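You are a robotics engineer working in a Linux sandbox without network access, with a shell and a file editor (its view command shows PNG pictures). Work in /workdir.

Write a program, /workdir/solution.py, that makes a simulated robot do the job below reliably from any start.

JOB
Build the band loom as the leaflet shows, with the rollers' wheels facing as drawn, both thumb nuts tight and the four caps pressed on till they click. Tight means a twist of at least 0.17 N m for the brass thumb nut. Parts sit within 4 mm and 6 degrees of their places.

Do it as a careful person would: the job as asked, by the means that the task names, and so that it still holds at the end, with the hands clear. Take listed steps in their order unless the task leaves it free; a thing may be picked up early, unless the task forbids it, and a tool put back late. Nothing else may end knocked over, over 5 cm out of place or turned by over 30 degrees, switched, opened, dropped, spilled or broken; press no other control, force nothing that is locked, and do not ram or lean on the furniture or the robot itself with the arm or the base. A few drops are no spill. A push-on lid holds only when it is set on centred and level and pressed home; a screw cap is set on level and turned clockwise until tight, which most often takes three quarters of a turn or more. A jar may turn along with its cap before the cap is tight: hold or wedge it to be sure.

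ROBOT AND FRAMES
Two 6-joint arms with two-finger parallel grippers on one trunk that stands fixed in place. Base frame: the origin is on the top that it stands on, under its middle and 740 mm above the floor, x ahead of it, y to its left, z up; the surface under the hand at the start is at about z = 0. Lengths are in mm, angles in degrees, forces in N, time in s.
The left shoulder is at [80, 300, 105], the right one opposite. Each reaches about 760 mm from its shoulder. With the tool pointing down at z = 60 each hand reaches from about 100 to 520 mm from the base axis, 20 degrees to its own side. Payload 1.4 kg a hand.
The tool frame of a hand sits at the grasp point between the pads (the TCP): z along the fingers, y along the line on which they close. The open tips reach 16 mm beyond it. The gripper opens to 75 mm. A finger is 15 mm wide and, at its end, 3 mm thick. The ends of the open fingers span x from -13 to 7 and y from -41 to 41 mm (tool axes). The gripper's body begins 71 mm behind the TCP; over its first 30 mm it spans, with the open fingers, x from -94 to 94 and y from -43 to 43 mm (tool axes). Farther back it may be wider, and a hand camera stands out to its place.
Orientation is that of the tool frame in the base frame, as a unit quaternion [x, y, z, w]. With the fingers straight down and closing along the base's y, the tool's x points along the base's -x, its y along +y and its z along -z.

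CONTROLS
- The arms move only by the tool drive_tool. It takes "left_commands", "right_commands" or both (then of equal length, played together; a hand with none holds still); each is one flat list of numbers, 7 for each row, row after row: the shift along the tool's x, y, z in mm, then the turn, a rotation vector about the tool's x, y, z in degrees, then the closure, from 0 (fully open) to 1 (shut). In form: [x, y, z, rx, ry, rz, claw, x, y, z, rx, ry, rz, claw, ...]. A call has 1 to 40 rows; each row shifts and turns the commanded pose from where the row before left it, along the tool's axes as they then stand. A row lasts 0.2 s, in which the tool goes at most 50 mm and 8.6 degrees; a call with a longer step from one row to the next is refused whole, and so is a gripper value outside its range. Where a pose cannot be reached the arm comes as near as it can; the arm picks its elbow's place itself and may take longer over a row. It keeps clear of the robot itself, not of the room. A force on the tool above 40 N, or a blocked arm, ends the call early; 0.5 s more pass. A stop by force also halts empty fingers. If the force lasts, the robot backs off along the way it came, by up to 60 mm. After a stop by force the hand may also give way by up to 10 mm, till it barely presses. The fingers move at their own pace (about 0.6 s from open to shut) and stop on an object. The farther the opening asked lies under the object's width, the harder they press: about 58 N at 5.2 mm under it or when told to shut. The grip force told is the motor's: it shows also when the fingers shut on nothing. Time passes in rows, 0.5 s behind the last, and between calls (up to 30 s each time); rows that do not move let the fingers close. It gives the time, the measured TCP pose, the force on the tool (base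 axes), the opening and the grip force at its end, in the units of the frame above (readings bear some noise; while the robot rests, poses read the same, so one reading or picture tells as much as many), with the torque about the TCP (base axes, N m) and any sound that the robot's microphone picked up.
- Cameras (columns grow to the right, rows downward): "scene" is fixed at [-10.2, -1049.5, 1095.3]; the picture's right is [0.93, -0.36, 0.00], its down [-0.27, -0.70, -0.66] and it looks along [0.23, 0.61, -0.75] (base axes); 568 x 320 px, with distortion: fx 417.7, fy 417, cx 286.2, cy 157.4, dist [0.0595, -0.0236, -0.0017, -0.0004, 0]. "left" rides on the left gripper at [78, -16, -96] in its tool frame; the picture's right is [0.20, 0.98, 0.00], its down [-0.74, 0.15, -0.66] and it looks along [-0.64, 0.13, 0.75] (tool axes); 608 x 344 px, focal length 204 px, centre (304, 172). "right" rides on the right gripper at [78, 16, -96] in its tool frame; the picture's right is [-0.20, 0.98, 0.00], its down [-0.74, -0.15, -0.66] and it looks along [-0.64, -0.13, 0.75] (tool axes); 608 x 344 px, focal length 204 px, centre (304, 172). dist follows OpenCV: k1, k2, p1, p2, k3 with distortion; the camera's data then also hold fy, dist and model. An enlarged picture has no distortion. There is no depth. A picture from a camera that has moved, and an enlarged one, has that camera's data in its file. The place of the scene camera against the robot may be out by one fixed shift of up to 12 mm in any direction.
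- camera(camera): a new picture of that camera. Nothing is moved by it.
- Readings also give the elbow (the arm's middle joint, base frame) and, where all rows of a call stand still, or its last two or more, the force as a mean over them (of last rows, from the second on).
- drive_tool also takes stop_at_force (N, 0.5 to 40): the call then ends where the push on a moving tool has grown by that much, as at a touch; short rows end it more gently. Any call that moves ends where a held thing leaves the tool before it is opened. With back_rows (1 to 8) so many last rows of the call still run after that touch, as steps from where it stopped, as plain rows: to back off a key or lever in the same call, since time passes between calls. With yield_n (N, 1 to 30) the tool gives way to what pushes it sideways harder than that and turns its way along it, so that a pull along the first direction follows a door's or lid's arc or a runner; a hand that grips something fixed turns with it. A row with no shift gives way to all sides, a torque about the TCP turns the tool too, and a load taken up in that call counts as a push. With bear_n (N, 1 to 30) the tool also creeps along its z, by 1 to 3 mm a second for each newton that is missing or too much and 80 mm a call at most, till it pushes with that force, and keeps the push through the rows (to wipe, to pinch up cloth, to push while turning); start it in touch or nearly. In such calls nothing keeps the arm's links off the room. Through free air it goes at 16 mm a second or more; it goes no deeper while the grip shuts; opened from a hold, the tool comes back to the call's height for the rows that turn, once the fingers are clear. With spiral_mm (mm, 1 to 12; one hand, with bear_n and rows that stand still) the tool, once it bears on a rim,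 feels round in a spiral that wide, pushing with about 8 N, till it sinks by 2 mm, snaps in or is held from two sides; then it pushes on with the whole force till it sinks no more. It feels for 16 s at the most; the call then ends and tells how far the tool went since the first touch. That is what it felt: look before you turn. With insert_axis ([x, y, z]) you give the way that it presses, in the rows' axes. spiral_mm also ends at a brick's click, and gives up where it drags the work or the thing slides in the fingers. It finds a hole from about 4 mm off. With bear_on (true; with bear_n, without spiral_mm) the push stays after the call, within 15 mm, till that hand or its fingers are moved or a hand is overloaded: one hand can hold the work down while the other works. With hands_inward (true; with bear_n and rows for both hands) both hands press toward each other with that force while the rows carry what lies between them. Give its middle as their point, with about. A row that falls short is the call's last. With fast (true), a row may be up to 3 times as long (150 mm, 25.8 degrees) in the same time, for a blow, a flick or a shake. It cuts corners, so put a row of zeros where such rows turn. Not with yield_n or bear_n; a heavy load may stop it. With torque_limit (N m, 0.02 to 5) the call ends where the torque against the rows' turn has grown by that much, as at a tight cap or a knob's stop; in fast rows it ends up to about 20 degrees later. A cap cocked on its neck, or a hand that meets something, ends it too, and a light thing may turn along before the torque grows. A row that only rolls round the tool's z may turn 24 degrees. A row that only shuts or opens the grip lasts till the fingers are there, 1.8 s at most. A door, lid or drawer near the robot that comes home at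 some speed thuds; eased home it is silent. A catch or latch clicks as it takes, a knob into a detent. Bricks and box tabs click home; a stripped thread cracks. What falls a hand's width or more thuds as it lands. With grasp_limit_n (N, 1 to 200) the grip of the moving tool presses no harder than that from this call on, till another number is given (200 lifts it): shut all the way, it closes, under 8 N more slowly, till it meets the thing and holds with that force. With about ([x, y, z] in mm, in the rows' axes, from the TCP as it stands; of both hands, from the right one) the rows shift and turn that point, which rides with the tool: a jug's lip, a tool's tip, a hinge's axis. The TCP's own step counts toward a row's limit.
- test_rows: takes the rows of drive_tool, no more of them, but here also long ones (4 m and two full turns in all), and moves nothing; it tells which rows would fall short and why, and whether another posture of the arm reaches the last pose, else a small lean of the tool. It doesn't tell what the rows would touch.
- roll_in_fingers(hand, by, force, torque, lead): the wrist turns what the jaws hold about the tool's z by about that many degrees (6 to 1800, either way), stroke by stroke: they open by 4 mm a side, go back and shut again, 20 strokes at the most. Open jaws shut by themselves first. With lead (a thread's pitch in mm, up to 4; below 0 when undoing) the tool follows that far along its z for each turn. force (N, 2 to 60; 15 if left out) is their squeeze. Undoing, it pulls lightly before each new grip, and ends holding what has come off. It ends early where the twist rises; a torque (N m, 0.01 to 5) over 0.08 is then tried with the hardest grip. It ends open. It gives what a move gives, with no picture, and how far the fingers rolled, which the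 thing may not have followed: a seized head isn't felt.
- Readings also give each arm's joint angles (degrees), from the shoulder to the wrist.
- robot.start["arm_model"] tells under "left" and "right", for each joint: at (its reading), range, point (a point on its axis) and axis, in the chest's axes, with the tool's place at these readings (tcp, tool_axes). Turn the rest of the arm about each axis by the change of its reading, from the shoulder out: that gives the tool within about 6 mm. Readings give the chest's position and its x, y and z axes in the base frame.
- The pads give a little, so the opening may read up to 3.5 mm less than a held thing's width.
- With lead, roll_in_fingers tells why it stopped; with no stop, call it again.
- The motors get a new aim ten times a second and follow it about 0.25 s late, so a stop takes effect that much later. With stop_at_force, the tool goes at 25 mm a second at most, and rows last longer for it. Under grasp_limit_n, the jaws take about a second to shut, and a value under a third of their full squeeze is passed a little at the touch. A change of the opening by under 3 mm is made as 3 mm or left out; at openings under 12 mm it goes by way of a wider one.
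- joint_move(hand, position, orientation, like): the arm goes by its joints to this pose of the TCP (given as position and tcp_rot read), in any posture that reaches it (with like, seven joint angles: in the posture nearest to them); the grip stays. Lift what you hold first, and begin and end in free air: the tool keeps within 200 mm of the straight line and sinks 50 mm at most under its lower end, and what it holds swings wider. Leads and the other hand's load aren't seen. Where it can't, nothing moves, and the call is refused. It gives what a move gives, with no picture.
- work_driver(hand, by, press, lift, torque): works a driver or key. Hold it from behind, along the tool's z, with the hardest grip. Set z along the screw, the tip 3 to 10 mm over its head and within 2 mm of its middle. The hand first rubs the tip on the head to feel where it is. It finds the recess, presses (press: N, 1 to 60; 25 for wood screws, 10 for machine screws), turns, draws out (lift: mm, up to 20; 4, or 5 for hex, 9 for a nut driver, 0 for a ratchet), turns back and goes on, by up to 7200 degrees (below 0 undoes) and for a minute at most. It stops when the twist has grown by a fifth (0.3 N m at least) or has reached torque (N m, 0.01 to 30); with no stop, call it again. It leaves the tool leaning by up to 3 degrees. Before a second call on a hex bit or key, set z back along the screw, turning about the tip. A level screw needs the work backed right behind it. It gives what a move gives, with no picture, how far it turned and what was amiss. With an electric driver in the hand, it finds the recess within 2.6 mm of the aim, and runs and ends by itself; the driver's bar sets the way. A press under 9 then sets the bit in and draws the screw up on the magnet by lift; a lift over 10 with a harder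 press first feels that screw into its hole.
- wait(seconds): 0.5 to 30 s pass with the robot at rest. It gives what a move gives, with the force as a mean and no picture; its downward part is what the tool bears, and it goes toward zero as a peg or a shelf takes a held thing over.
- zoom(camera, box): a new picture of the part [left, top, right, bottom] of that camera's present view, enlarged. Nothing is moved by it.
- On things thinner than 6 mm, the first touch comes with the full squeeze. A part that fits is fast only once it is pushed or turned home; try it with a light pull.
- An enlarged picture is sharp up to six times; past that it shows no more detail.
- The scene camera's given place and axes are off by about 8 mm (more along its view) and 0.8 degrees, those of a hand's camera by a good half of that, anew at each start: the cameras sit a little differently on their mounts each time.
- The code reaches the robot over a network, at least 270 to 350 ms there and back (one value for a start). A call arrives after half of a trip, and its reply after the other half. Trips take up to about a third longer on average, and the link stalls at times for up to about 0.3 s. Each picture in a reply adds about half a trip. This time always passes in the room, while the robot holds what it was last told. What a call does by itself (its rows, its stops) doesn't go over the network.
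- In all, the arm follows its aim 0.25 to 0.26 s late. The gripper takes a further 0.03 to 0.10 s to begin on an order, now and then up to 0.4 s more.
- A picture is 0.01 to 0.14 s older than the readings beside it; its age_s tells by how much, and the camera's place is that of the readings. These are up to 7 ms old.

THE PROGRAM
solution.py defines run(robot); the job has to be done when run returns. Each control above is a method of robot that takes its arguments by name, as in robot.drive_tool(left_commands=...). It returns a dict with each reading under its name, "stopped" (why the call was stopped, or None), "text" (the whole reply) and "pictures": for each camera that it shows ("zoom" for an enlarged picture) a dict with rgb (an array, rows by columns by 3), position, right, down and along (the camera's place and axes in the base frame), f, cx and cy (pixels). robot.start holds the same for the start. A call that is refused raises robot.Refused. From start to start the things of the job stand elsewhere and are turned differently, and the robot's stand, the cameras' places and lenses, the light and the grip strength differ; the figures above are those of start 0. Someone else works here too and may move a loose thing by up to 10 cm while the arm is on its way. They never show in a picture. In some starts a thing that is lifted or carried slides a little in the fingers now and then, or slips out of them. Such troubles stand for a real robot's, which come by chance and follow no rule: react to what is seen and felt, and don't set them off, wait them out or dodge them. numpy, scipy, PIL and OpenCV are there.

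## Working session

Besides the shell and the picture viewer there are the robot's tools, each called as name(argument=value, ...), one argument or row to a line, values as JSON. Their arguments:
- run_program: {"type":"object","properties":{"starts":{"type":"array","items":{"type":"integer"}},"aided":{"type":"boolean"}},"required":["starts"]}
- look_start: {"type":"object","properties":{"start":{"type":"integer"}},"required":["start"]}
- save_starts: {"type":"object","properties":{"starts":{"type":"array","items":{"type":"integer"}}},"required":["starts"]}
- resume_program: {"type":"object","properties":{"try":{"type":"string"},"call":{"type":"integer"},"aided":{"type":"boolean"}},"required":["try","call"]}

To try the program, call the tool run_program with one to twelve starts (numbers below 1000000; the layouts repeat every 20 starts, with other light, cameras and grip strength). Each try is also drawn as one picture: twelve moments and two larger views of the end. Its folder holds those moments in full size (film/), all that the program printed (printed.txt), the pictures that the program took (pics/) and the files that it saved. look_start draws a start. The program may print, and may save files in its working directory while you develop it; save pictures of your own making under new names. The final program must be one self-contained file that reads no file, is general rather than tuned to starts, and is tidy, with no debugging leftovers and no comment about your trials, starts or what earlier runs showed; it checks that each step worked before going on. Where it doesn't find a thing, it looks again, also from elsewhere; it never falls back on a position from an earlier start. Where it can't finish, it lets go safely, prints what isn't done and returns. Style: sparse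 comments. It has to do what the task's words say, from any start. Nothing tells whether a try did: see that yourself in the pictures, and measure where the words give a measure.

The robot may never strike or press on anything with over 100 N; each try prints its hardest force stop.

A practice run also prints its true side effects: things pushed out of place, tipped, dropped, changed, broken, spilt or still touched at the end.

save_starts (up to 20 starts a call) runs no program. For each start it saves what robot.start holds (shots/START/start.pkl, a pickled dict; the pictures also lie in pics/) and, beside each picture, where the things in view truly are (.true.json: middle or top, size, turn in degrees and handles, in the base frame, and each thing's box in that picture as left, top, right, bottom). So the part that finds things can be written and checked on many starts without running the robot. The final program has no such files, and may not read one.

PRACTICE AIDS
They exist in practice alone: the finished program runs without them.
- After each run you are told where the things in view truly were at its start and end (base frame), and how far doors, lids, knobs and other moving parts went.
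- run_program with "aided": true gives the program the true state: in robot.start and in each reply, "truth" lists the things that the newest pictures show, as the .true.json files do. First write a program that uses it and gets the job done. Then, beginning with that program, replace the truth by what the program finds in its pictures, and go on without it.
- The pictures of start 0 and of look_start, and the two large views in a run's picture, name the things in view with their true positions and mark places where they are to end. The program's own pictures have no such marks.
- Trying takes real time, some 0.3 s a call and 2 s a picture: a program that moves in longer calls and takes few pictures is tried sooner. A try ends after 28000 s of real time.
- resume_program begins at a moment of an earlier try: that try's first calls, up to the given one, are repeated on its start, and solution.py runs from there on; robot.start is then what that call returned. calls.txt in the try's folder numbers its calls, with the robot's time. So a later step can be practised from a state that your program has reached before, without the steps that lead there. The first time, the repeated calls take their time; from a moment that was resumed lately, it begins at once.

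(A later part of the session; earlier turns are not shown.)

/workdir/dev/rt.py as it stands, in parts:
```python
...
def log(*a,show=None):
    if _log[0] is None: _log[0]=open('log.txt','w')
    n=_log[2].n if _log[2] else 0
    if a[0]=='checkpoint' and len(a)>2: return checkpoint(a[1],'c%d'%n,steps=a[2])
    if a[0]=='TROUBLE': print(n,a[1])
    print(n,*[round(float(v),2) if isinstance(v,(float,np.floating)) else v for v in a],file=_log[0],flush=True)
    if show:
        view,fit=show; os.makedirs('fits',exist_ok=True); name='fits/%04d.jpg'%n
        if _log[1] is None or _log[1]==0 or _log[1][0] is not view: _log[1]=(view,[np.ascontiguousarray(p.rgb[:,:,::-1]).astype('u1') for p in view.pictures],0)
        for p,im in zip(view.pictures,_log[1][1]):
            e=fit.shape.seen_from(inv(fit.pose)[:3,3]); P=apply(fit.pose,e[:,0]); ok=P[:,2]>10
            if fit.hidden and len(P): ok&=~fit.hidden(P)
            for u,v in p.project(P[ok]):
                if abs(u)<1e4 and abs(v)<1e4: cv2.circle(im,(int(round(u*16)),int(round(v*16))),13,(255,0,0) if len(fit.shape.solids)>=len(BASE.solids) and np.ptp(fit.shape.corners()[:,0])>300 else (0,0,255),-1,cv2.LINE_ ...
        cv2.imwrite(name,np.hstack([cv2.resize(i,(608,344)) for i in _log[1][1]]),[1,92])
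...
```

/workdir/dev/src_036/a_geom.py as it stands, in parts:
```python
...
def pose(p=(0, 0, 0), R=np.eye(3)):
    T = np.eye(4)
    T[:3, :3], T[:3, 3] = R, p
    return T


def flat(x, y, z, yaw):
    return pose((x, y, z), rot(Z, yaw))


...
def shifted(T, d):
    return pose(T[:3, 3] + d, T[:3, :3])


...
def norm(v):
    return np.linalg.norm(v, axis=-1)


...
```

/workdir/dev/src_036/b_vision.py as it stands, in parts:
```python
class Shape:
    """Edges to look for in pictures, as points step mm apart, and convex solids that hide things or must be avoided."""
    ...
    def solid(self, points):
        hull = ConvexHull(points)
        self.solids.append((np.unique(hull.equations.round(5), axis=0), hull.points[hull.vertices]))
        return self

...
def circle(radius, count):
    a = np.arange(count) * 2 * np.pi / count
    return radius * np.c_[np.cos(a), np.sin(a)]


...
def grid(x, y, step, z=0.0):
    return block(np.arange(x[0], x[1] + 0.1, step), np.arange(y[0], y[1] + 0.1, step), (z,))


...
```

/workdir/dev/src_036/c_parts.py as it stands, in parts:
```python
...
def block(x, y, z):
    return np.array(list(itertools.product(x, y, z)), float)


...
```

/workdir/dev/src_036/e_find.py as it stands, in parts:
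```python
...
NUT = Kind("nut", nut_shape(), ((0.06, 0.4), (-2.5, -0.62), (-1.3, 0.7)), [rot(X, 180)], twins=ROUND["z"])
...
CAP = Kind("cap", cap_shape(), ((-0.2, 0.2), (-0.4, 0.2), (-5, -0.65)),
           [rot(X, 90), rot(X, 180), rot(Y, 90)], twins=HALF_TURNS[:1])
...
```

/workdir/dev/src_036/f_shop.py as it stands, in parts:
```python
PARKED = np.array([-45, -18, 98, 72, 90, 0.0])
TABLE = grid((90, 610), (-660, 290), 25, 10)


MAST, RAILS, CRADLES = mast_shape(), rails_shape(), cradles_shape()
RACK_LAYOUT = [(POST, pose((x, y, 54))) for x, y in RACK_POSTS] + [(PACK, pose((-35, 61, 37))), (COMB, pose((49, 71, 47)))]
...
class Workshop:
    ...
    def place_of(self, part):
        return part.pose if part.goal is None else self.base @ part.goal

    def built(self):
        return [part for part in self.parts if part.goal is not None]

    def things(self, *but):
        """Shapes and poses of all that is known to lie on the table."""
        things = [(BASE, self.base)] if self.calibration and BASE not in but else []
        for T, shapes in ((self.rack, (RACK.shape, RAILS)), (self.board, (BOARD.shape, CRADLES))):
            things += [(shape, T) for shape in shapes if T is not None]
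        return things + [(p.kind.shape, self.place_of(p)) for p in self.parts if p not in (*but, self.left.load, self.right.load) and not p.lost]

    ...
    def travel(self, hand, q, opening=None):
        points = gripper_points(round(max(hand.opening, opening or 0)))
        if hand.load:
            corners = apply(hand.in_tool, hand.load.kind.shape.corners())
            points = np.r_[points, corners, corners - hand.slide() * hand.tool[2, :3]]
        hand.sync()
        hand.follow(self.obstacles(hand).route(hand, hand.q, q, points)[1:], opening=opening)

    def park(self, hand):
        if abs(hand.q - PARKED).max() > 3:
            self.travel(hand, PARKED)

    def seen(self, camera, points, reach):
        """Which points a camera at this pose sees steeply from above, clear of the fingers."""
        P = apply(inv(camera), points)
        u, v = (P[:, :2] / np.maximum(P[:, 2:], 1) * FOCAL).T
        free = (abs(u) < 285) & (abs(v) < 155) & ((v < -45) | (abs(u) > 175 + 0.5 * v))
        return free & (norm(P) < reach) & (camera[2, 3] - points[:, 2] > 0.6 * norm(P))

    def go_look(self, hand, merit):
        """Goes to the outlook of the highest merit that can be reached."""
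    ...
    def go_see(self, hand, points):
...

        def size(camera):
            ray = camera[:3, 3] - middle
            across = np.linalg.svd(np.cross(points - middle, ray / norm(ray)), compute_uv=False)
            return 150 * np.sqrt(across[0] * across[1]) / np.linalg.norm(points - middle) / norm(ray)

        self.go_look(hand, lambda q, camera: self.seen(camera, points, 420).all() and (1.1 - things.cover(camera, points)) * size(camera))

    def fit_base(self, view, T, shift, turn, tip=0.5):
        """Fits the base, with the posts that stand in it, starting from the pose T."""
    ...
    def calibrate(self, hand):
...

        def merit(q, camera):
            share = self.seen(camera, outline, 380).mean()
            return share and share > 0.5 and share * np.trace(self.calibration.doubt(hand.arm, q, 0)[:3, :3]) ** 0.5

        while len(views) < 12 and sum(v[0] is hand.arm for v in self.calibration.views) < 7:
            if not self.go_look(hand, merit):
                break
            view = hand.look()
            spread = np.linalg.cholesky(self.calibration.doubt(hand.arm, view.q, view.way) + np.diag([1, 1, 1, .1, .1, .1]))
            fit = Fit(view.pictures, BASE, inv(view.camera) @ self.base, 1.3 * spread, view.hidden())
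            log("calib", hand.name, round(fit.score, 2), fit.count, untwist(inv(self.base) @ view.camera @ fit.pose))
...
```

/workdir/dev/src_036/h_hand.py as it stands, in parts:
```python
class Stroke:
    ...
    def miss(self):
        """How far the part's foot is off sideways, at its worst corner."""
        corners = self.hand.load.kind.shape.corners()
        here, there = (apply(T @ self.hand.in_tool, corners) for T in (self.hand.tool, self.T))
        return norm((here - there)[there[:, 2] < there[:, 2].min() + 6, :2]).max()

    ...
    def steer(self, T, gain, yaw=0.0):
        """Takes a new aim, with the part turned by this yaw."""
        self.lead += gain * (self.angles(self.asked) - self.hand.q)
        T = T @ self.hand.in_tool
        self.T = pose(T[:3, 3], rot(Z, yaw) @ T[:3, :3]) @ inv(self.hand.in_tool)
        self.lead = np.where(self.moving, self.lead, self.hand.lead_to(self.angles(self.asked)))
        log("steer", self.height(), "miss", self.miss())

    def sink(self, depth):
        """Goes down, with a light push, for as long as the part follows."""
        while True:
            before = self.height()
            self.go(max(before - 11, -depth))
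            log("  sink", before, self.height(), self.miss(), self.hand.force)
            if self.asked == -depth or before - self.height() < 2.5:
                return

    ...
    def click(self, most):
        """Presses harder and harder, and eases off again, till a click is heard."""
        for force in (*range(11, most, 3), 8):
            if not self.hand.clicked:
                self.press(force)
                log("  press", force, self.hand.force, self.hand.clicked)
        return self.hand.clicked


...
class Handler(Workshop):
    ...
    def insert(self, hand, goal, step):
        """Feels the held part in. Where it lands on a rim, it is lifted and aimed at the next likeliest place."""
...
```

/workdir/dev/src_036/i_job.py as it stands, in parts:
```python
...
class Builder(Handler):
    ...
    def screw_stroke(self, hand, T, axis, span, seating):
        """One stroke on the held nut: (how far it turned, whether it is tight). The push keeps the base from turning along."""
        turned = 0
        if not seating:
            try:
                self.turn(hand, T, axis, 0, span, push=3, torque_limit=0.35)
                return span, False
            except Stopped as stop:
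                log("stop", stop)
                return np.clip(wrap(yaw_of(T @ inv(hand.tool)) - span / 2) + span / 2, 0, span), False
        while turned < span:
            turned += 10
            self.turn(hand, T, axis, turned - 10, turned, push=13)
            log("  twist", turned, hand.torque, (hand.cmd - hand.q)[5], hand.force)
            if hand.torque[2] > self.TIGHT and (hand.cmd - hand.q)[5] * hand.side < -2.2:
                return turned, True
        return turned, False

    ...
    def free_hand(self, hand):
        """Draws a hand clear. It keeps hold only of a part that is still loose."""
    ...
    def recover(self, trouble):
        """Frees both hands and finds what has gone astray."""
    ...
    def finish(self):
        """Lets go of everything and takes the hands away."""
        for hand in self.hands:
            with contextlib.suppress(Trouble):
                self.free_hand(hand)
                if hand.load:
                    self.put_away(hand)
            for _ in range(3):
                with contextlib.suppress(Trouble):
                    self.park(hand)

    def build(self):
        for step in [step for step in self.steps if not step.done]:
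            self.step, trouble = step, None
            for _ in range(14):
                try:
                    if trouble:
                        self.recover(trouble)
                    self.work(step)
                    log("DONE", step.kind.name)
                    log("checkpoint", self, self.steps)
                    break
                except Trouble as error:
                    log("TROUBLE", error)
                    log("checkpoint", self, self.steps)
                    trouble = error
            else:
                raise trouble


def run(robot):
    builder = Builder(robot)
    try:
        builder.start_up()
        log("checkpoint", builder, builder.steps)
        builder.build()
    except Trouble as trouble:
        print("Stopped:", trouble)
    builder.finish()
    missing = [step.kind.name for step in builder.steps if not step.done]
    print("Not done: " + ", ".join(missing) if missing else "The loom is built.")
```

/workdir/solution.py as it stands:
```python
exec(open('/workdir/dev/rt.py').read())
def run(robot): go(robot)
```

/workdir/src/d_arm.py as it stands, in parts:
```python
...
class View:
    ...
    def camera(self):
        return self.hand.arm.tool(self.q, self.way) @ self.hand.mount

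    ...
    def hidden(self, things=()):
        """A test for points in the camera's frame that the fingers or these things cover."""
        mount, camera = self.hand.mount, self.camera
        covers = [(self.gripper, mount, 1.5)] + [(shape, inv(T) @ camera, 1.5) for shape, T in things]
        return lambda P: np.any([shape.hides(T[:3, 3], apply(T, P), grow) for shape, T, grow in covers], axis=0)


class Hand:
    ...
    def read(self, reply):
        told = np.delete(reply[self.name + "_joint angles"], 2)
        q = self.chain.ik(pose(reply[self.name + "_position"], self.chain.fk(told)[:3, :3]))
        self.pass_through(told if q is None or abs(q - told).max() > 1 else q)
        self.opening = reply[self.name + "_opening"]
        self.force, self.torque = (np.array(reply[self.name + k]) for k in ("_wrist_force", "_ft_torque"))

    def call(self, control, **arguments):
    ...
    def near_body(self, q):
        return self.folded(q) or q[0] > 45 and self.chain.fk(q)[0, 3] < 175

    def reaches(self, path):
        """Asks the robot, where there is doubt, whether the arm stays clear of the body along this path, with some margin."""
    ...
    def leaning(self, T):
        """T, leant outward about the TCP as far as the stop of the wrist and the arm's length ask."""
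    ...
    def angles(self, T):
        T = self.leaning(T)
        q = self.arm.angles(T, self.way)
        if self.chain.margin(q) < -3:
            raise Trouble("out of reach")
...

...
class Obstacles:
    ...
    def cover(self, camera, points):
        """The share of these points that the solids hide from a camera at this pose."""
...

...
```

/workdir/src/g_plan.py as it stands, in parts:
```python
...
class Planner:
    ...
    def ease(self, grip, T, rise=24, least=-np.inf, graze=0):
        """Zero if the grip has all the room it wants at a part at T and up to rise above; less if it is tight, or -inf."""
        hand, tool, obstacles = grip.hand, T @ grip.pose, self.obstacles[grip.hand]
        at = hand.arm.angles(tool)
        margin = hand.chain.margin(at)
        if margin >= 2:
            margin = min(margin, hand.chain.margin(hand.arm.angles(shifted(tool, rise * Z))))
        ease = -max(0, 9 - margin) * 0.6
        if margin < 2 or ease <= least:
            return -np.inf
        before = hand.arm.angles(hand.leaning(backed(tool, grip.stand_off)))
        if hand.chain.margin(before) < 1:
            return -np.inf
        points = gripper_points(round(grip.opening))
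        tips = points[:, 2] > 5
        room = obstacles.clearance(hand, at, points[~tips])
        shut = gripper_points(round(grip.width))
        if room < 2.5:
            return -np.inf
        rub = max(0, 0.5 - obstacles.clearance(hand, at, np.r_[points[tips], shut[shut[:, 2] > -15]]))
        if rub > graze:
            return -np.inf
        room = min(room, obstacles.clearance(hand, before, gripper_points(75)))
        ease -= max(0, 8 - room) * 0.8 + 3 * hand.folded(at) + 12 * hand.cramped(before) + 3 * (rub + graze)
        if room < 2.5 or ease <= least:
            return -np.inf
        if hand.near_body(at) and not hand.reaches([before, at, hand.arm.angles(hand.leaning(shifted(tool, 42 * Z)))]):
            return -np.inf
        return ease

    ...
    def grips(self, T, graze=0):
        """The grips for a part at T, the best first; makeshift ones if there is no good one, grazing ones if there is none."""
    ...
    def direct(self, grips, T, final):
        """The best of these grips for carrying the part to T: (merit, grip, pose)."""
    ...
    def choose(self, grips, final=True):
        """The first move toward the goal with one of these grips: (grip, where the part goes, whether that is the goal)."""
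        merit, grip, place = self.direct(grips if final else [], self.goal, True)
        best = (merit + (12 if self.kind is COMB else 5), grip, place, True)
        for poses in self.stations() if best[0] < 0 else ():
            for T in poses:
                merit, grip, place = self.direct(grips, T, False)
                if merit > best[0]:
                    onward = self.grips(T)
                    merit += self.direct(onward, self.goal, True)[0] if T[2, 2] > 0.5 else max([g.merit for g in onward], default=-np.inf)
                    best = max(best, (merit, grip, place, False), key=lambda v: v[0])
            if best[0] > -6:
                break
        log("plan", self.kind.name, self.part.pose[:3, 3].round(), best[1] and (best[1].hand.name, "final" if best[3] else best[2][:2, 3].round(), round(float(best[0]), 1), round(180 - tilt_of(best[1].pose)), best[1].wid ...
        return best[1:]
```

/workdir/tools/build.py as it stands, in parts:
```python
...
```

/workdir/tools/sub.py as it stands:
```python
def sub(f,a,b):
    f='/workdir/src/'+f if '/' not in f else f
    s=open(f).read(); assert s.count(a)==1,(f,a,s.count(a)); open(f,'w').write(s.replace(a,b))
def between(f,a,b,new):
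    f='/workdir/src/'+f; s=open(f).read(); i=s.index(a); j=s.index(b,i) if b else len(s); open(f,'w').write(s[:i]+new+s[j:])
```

```bash
cd /workdir && python3 - <<'E'
import sys; sys.path.insert(0,'tools')
from sub import sub
sub('src/f_shop.py','''PARKED = np.array([-45, -18, 98, 72, 90, 0.0])
TABLE = grid((90, 610), (-660, 290), 25, 10)


MAST''','''PARKED, STOWED = np.array([-45, -18, 98, 72, 90, 0.0]), np.array([-78, -18, 98, 72, 90, 0.0])
TABLE = grid((90, 610), (-660, 290), 25, 10)
MAST''')
sub('src/f_shop.py','''    def park(self, hand):
        if abs(hand.q - PARKED).max() > 3:
            self.travel(hand, PARKED)
''','''    def park(self, hand, q=PARKED):
        if abs(hand.q - q).max() > 3:
            self.travel(hand, q)
''')
sub('src/i_job.py','''            for _ in range(3):
                with contextlib.suppress(Trouble):
                    self.park(hand)
''','''            for q in (PARKED, PARKED, STOWED):
                with contextlib.suppress(Trouble):
                    self.park(hand, q)
''')
E
python3 tools/build.py view/built.py; python3 -m pyflakes view/built.py 2>&1 | head; python3 - <<'E'
import ast,re,collections
src=open('/workdir/view/built.py').read(); t=ast.parse(src)
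# unused defs
names=collections.Counter(re.findall(r'[A-Za-z_]\w*',src))
for n in ast.walk(t):
    if isinstance(n,(ast.FunctionDef,ast.ClassDef)) and names[n.name]<2: print('unused def',n.name)
for n in t.body:
    if isinstance(n,ast.Assign):
        for x in ast.walk(n.targets[0]):
            if isinstance(x,ast.Name) and names[x.id]<2: print('unused const',x.id)
# unused locals/args
for f in ast.walk(t):
    if isinstance(f,ast.FunctionDef):
        st={x.id for x in ast.walk(f) if isinstance(x,ast.Name) and isinstance(x.ctx,ast.Store)}|{a.arg for a in f.args.args}|{h.name for h in ast.walk(f) if isinstance(h,ast.ExceptHandler) and h.name}
        ld={x.id for x in ast.walk(f) if isinstance(x,ast.Name) and isinstance(x.ctx,ast.Load)}
        u=st-ld-{'_','self'}
        if u: print(f.name,u)
# attributes stored but never loaded
sa={x.attr for x in ast.walk(t) if isinstance(x,ast.Attribute) and isinstance(x.ctx,ast.Store)}
la={x.attr for x in ast.walk(t) if isinstance(x,ast.Attribute) and isinstance(x.ctx,ast.Load)}
print('attrs',sa-la)
print('long lines',[(i+1,len(l)) for i,l in enumerate(src.split('\n')) if len(l)>135])
E
```

```text
2221 lines
python3.13: No module named pyflakes
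screw_stroke {'stop'}
attrs {'force'}
long lines [(1088, 138), (1221, 145), (1229, 137), (1288, 138), (1310, 139), (1454, 143), (1686, 138)]
```

```bash
cd /workdir && grep -n "force" src/*.py | grep -v "def press\|for force\|force \*" | cut -c1-170; python3 - <<'E'
import sys; sys.path.insert(0,'tools')
from sub import sub
sub('src/d_arm.py','''        self.opening = reply[self.name + "_opening"]
        self.force, self.torque = (np.array(reply[self.name + k]) for k in ("_wrist_force", "_ft_torque"))
''','''        self.opening, self.torque = reply[self.name + "_opening"], reply[self.name + "_ft_torque"]
''')
sub('src/h_hand.py','self.miss(), self.hand.force)','self.miss())')
sub('src/h_hand.py','log("  press", force, self.hand.force, self.hand.clicked)','log("  press", force, self.hand.clicked)')
sub('src/i_job.py','(hand.cmd - hand.q)[5], hand.force)','(hand.cmd - hand.q)[5])')
sub('src/i_job.py','''            except Stopped as stop:
                log("stop", stop)
''','''            except Stopped:
                log("stop")
''')
sub('src/g_plan.py','''        if hand.near_body(at) and not hand.reaches([before, at, hand.arm.angles(hand.leaning(shifted(tool, 42 * Z)))]):
            return -np.inf
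''','''        if hand.near_body(at):
            lifted = hand.arm.angles(hand.leaning(shifted(tool, 42 * Z)))
            if lifted is None or not hand.reaches([before, at, lifted]):
                return -np.inf
''')
sub('src/i_job.py','''                except Trouble as error:
                    log("TROUBLE"''','''                except (Trouble, ValueError) as error:
                    log("TROUBLE"''')
sub('src/i_job.py','''    except Trouble as trouble:
        print("Stopped:", trouble)''','''    except Exception as trouble:
        print("Stopped:", trouble)''')
sub('src/i_job.py','''            with contextlib.suppress(Trouble):
                self.free_hand(hand)
                if hand.load:''','''            with contextlib.suppress(Trouble, ValueError):
                self.free_hand(hand)
                if hand.load:''')
E
python3 tools/build.py view/built.py; awk 'length>135 {print FILENAME": "FNR": "$0}' src/*.py
```

```text
src/d_arm.py:87:        self.force, self.torque = (np.array(reply[self.name + k]) for k in ("_wrist_force", "_ft_torque"))
src/h_hand.py:49:            log("  sink", before, self.height(), self.miss(), self.hand.force)
src/h_hand.py:62:                self.press(force)
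src/h_hand.py:63:                log("  press", force, self.hand.force, self.hand.clicked)
src/i_job.py:44:            log("  twist", turned, hand.torque, (hand.cmd - hand.q)[5], hand.force)
src/i_job.py:224:                hand.line(T, stop_at_force=14)
2222 lines
src/e_find.py: 67:     steep = [pose(T[:3, 3] + 2 * Z, rot((*axis, 0), 25) @ T[:3, :3]) for axis in circle(1, 6) if kind in (NUT, CAP) and level.score < 0.9]
src/f_shop.py: 56:         return things + [(p.kind.shape, self.place_of(p)) for p in self.parts if p not in (*but, self.left.load, self.right.load) and not p.lost]
src/f_shop.py: 64:         self.unknown.append(Shape().solid([(x, right - 45 - 0.6 * z - back, z) for x, back, z in block((400, 800), (0, 400), (0, 330))]))
src/f_shop.py: 123:         self.go_look(hand, lambda q, camera: self.seen(camera, points, 420).all() and (1.1 - things.cover(camera, points)) * size(camera))
src/f_shop.py: 145:             fits = [self.fit_base(view, flat(*place, yaw + turn), 9, 3, tip) for _, place, yaw in peaks(found, 14, 5) for turn in (0, 180)]
src/f_shop.py: 164:             log("sight", view.hand.name, round(fit.score, 2), fit.count, untwist(inv(self.base) @ view.camera @ fit.pose), show=(view, fit))
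src/f_shop.py: 275:         log("comb", kind.name, [(round(float(s), 2), T[:3, 3].round(), round(tilt_of(T))) for s, T in sorted(found, key=lambda v: -v[0])[:4]])
src/f_shop.py: 296:         fits = [(Fit(view.pictures, MAST, inv(view.camera), np.diag([14, 14, 2, 0.3, 0.3, 0.01]), view.hidden()), view) for view in self.views]
src/g_plan.py: 187:                     merit += self.direct(onward, self.goal, True)[0] if T[2, 2] > 0.5 else max([g.merit for g in onward], default=-np.inf)
src/g_plan.py: 191:         log("plan", self.kind.name, self.part.pose[:3, 3].round(), best[1] and (best[1].hand.name, "final" if best[3] else best[2][:2, 3].round(), round(float(best[0]), 1), round(180 - tilt_of(best[1].pose)), best[1].width))
src/h_hand.py: 103:             log("part", kind.name, round(fit.score, 2), fit.count, round(colour, 2), untwist(inv(part.pose) @ view.camera @ fit.pose), show=(view, fit))
```

```bash
cd /workdir && python3 - <<'E'
import sys; sys.path.insert(0,'tools')
from sub import sub
sub('src/e_find.py','''    steep = [pose(T[:3, 3] + 2 * Z, rot((*axis, 0), 25) @ T[:3, :3]) for axis in circle(1, 6) if kind in (NUT, CAP) and level.score < 0.9]
''','''    axes = circle(1, 6) if kind in (NUT, CAP) and level.score < 0.9 else ()
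    steep = [pose(T[:3, 3] + 2 * Z, rot((*axis, 0), 25) @ T[:3, :3]) for axis in axes]
''')
sub('src/f_shop.py','''        return things + [(p.kind.shape, self.place_of(p)) for p in self.parts if p not in (*but, self.left.load, self.right.load) and not p.lost]
''','''        but += (self.left.load, self.right.load)
        return things + [(part.kind.shape, self.place_of(part)) for part in self.parts if part not in but and not part.lost]
''')
sub('src/f_shop.py','''        self.unknown.append(Shape().solid([(x, right - 45 - 0.6 * z - back, z) for x, back, z in block((400, 800), (0, 400), (0, 330))]))
''','''        leaning = [(x, right - 45 - 0.6 * z - back, z) for x, back, z in block((400, 800), (0, 400), (0, 330))]
        self.unknown.append(Shape().solid(leaning))
''')
sub('src/f_shop.py','''        def size(camera):
            ray = camera[:3, 3] - middle
            across = np.linalg.svd(np.cross(points - middle, ray / norm(ray)), compute_uv=False)
            return 150 * np.sqrt(across[0] * across[1]) / np.linalg.norm(points - middle) / norm(ray)

        self.go_look(hand, lambda q, camera: self.seen(camera, points, 420).all() and (1.1 - things.cover(camera, points)) * size(camera))
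''','''        def merit(q, camera):
            if not self.seen(camera, points, 420).all():
                return 0
            ray = camera[:3, 3] - middle
            across = np.linalg.svd(np.cross(points - middle, ray / norm(ray)), compute_uv=False)
            size = 150 * np.sqrt(across[0] * across[1]) / np.linalg.norm(points - middle) / norm(ray)
            return size * (1.1 - things.cover(camera, points))

        self.go_look(hand, merit)
''')
sub('src/f_shop.py','''            fits = [self.fit_base(view, flat(*place, yaw + turn), 9, 3, tip) for _, place, yaw in peaks(found, 14, 5) for turn in (0, 180)]
''','''            fits = [self.fit_base(view, flat(*place, yaw + turn), 9, 3, tip)
                    for _, place, yaw in peaks(found, 14, 5) for turn in (0, 180)]
''')
sub('src/f_shop.py','''        fits = [(Fit(view.pictures, MAST, inv(view.camera), np.diag([14, 14, 2, 0.3, 0.3, 0.01]), view.hidden()), view) for view in self.views]
''','''        spread = np.diag([14, 14, 2, 0.3, 0.3, 0.01])
        fits = [(Fit(view.pictures, MAST, inv(view.camera), spread, view.hidden()), view) for view in self.views]
''')
sub('src/g_plan.py','''                    onward = self.grips(T)
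                    merit += self.direct(onward, self.goal, True)[0] if T[2, 2] > 0.5 else max([g.merit for g in onward], default=-np.inf)
''','''                    onward = self.grips(T)
                    if T[2, 2] > 0.5:
                        merit += self.direct(onward, self.goal, True)[0]
                    else:
                        merit += max([grip.merit for grip in onward], default=-np.inf)
''')
E
sed -n 175,196p src/g_plan.py; python3 dev/t32.py 15 16 && python3 tools/build.py && cp -r src dev/src_037 && cp solution.py dev/solution_037.py && tail -30 solution.py
```

```text
            yield [flat(*spot, yaw) @ rest for rest in rests for yaw in range(0, 360, 30)
                   if yaw == 0 or self.kind is not NUT and (yaw < 180 or self.kind in (GREEN, RED) or rest[2, 2] < 0.5)]

    def choose(self, grips, final=True):
        """The first move toward the goal with one of these grips: (grip, where the part goes, whether that is the goal)."""
        merit, grip, place = self.direct(grips if final else [], self.goal, True)
        best = (merit + (12 if self.kind is COMB else 5), grip, place, True)
        for poses in self.stations() if best[0] < 0 else ():
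            for T in poses:
                merit, grip, place = self.direct(grips, T, False)
                if merit > best[0]:
                    onward = self.grips(T)
                    if T[2, 2] > 0.5:
                        merit += self.direct(onward, self.goal, True)[0]
                    else:
                        merit += max([grip.merit for grip in onward], default=-np.inf)
                    best = max(best, (merit, grip, place, False), key=lambda v: v[0])
            if best[0] > -6:
                break
        log("plan", self.kind.name, self.part.pose[:3, 3].round(), best[1] and (best[1].hand.name, "final" if best[3] else best[2][:2, 3].round(), round(float(best[0]), 1), round(180 - tilt_of(best[1].pose)), best[1].width))
        return best[1:]
15 14s bar:R8 nut:R0(r200) nut:R0(r200) pos:L0 pos:L0 pos:R8 pos:R8 gre:R7 red:R8 cap:R8 cap:R8 cap:R8 cap:R8>L48 com:R24 car:L16
16 9s bar:R0 nut:R0(r200) nut:R0(r200) pos:L8 pos:L8 pos:R16 pos:R16 gre:R15 red:R8 cap:R16 cap:R8 cap:R0 cap:R16 com:R40 car:L0>R8
2233 lines
                    self.put_away(hand)
            for q in (PARKED, PARKED, STOWED):
                with contextlib.suppress(Trouble):
                    self.park(hand, q)

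    def build(self):
        for step in [step for step in self.steps if not step.done]:
            self.step, trouble = step, None
            for _ in range(14):
                try:
                    if trouble:
                        self.recover(trouble)
                    self.work(step)
                    break
                except (Trouble, ValueError) as error:
                    trouble = error
            else:
                raise trouble


def run(robot):
    builder = Builder(robot)
    try:
        builder.start_up()
        builder.build()
    except Exception as trouble:
        print("Stopped:", trouble)
    builder.finish()
    missing = [step.kind.name for step in builder.steps if not step.done]
    print("Not done: " + ", ".join(missing) if missing else "The loom is built.")
```

```bash
cd /workdir && python3 - <<'E'
import sys; sys.path.insert(0,'tools')
from sub import sub
sub('src/i_job.py','''                    if trouble:
                        self.recover(trouble)
''','''                    if trouble:
                        print(f"Trying the {step.kind.name} again: {trouble}")
                        self.recover(trouble)
''')
sub('dev/rt.py',"    if a[0]=='TROUBLE': print(n,a[1])\n","    if a[0]=='TROUBLE': print(n,end=' ')\n")
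E
python3 tools/build.py && rm -rf dev/src_037 && cp -r src dev/src_037 && cp solution.py dev/solution_037.py && grep -n "open(\|pickle\|log(" solution.py
```

```text
2234 lines
712:        values = np.log(np.dstack([rgb[..., ::2] / rgb[..., 1:2], rgb.max(2)]))
```

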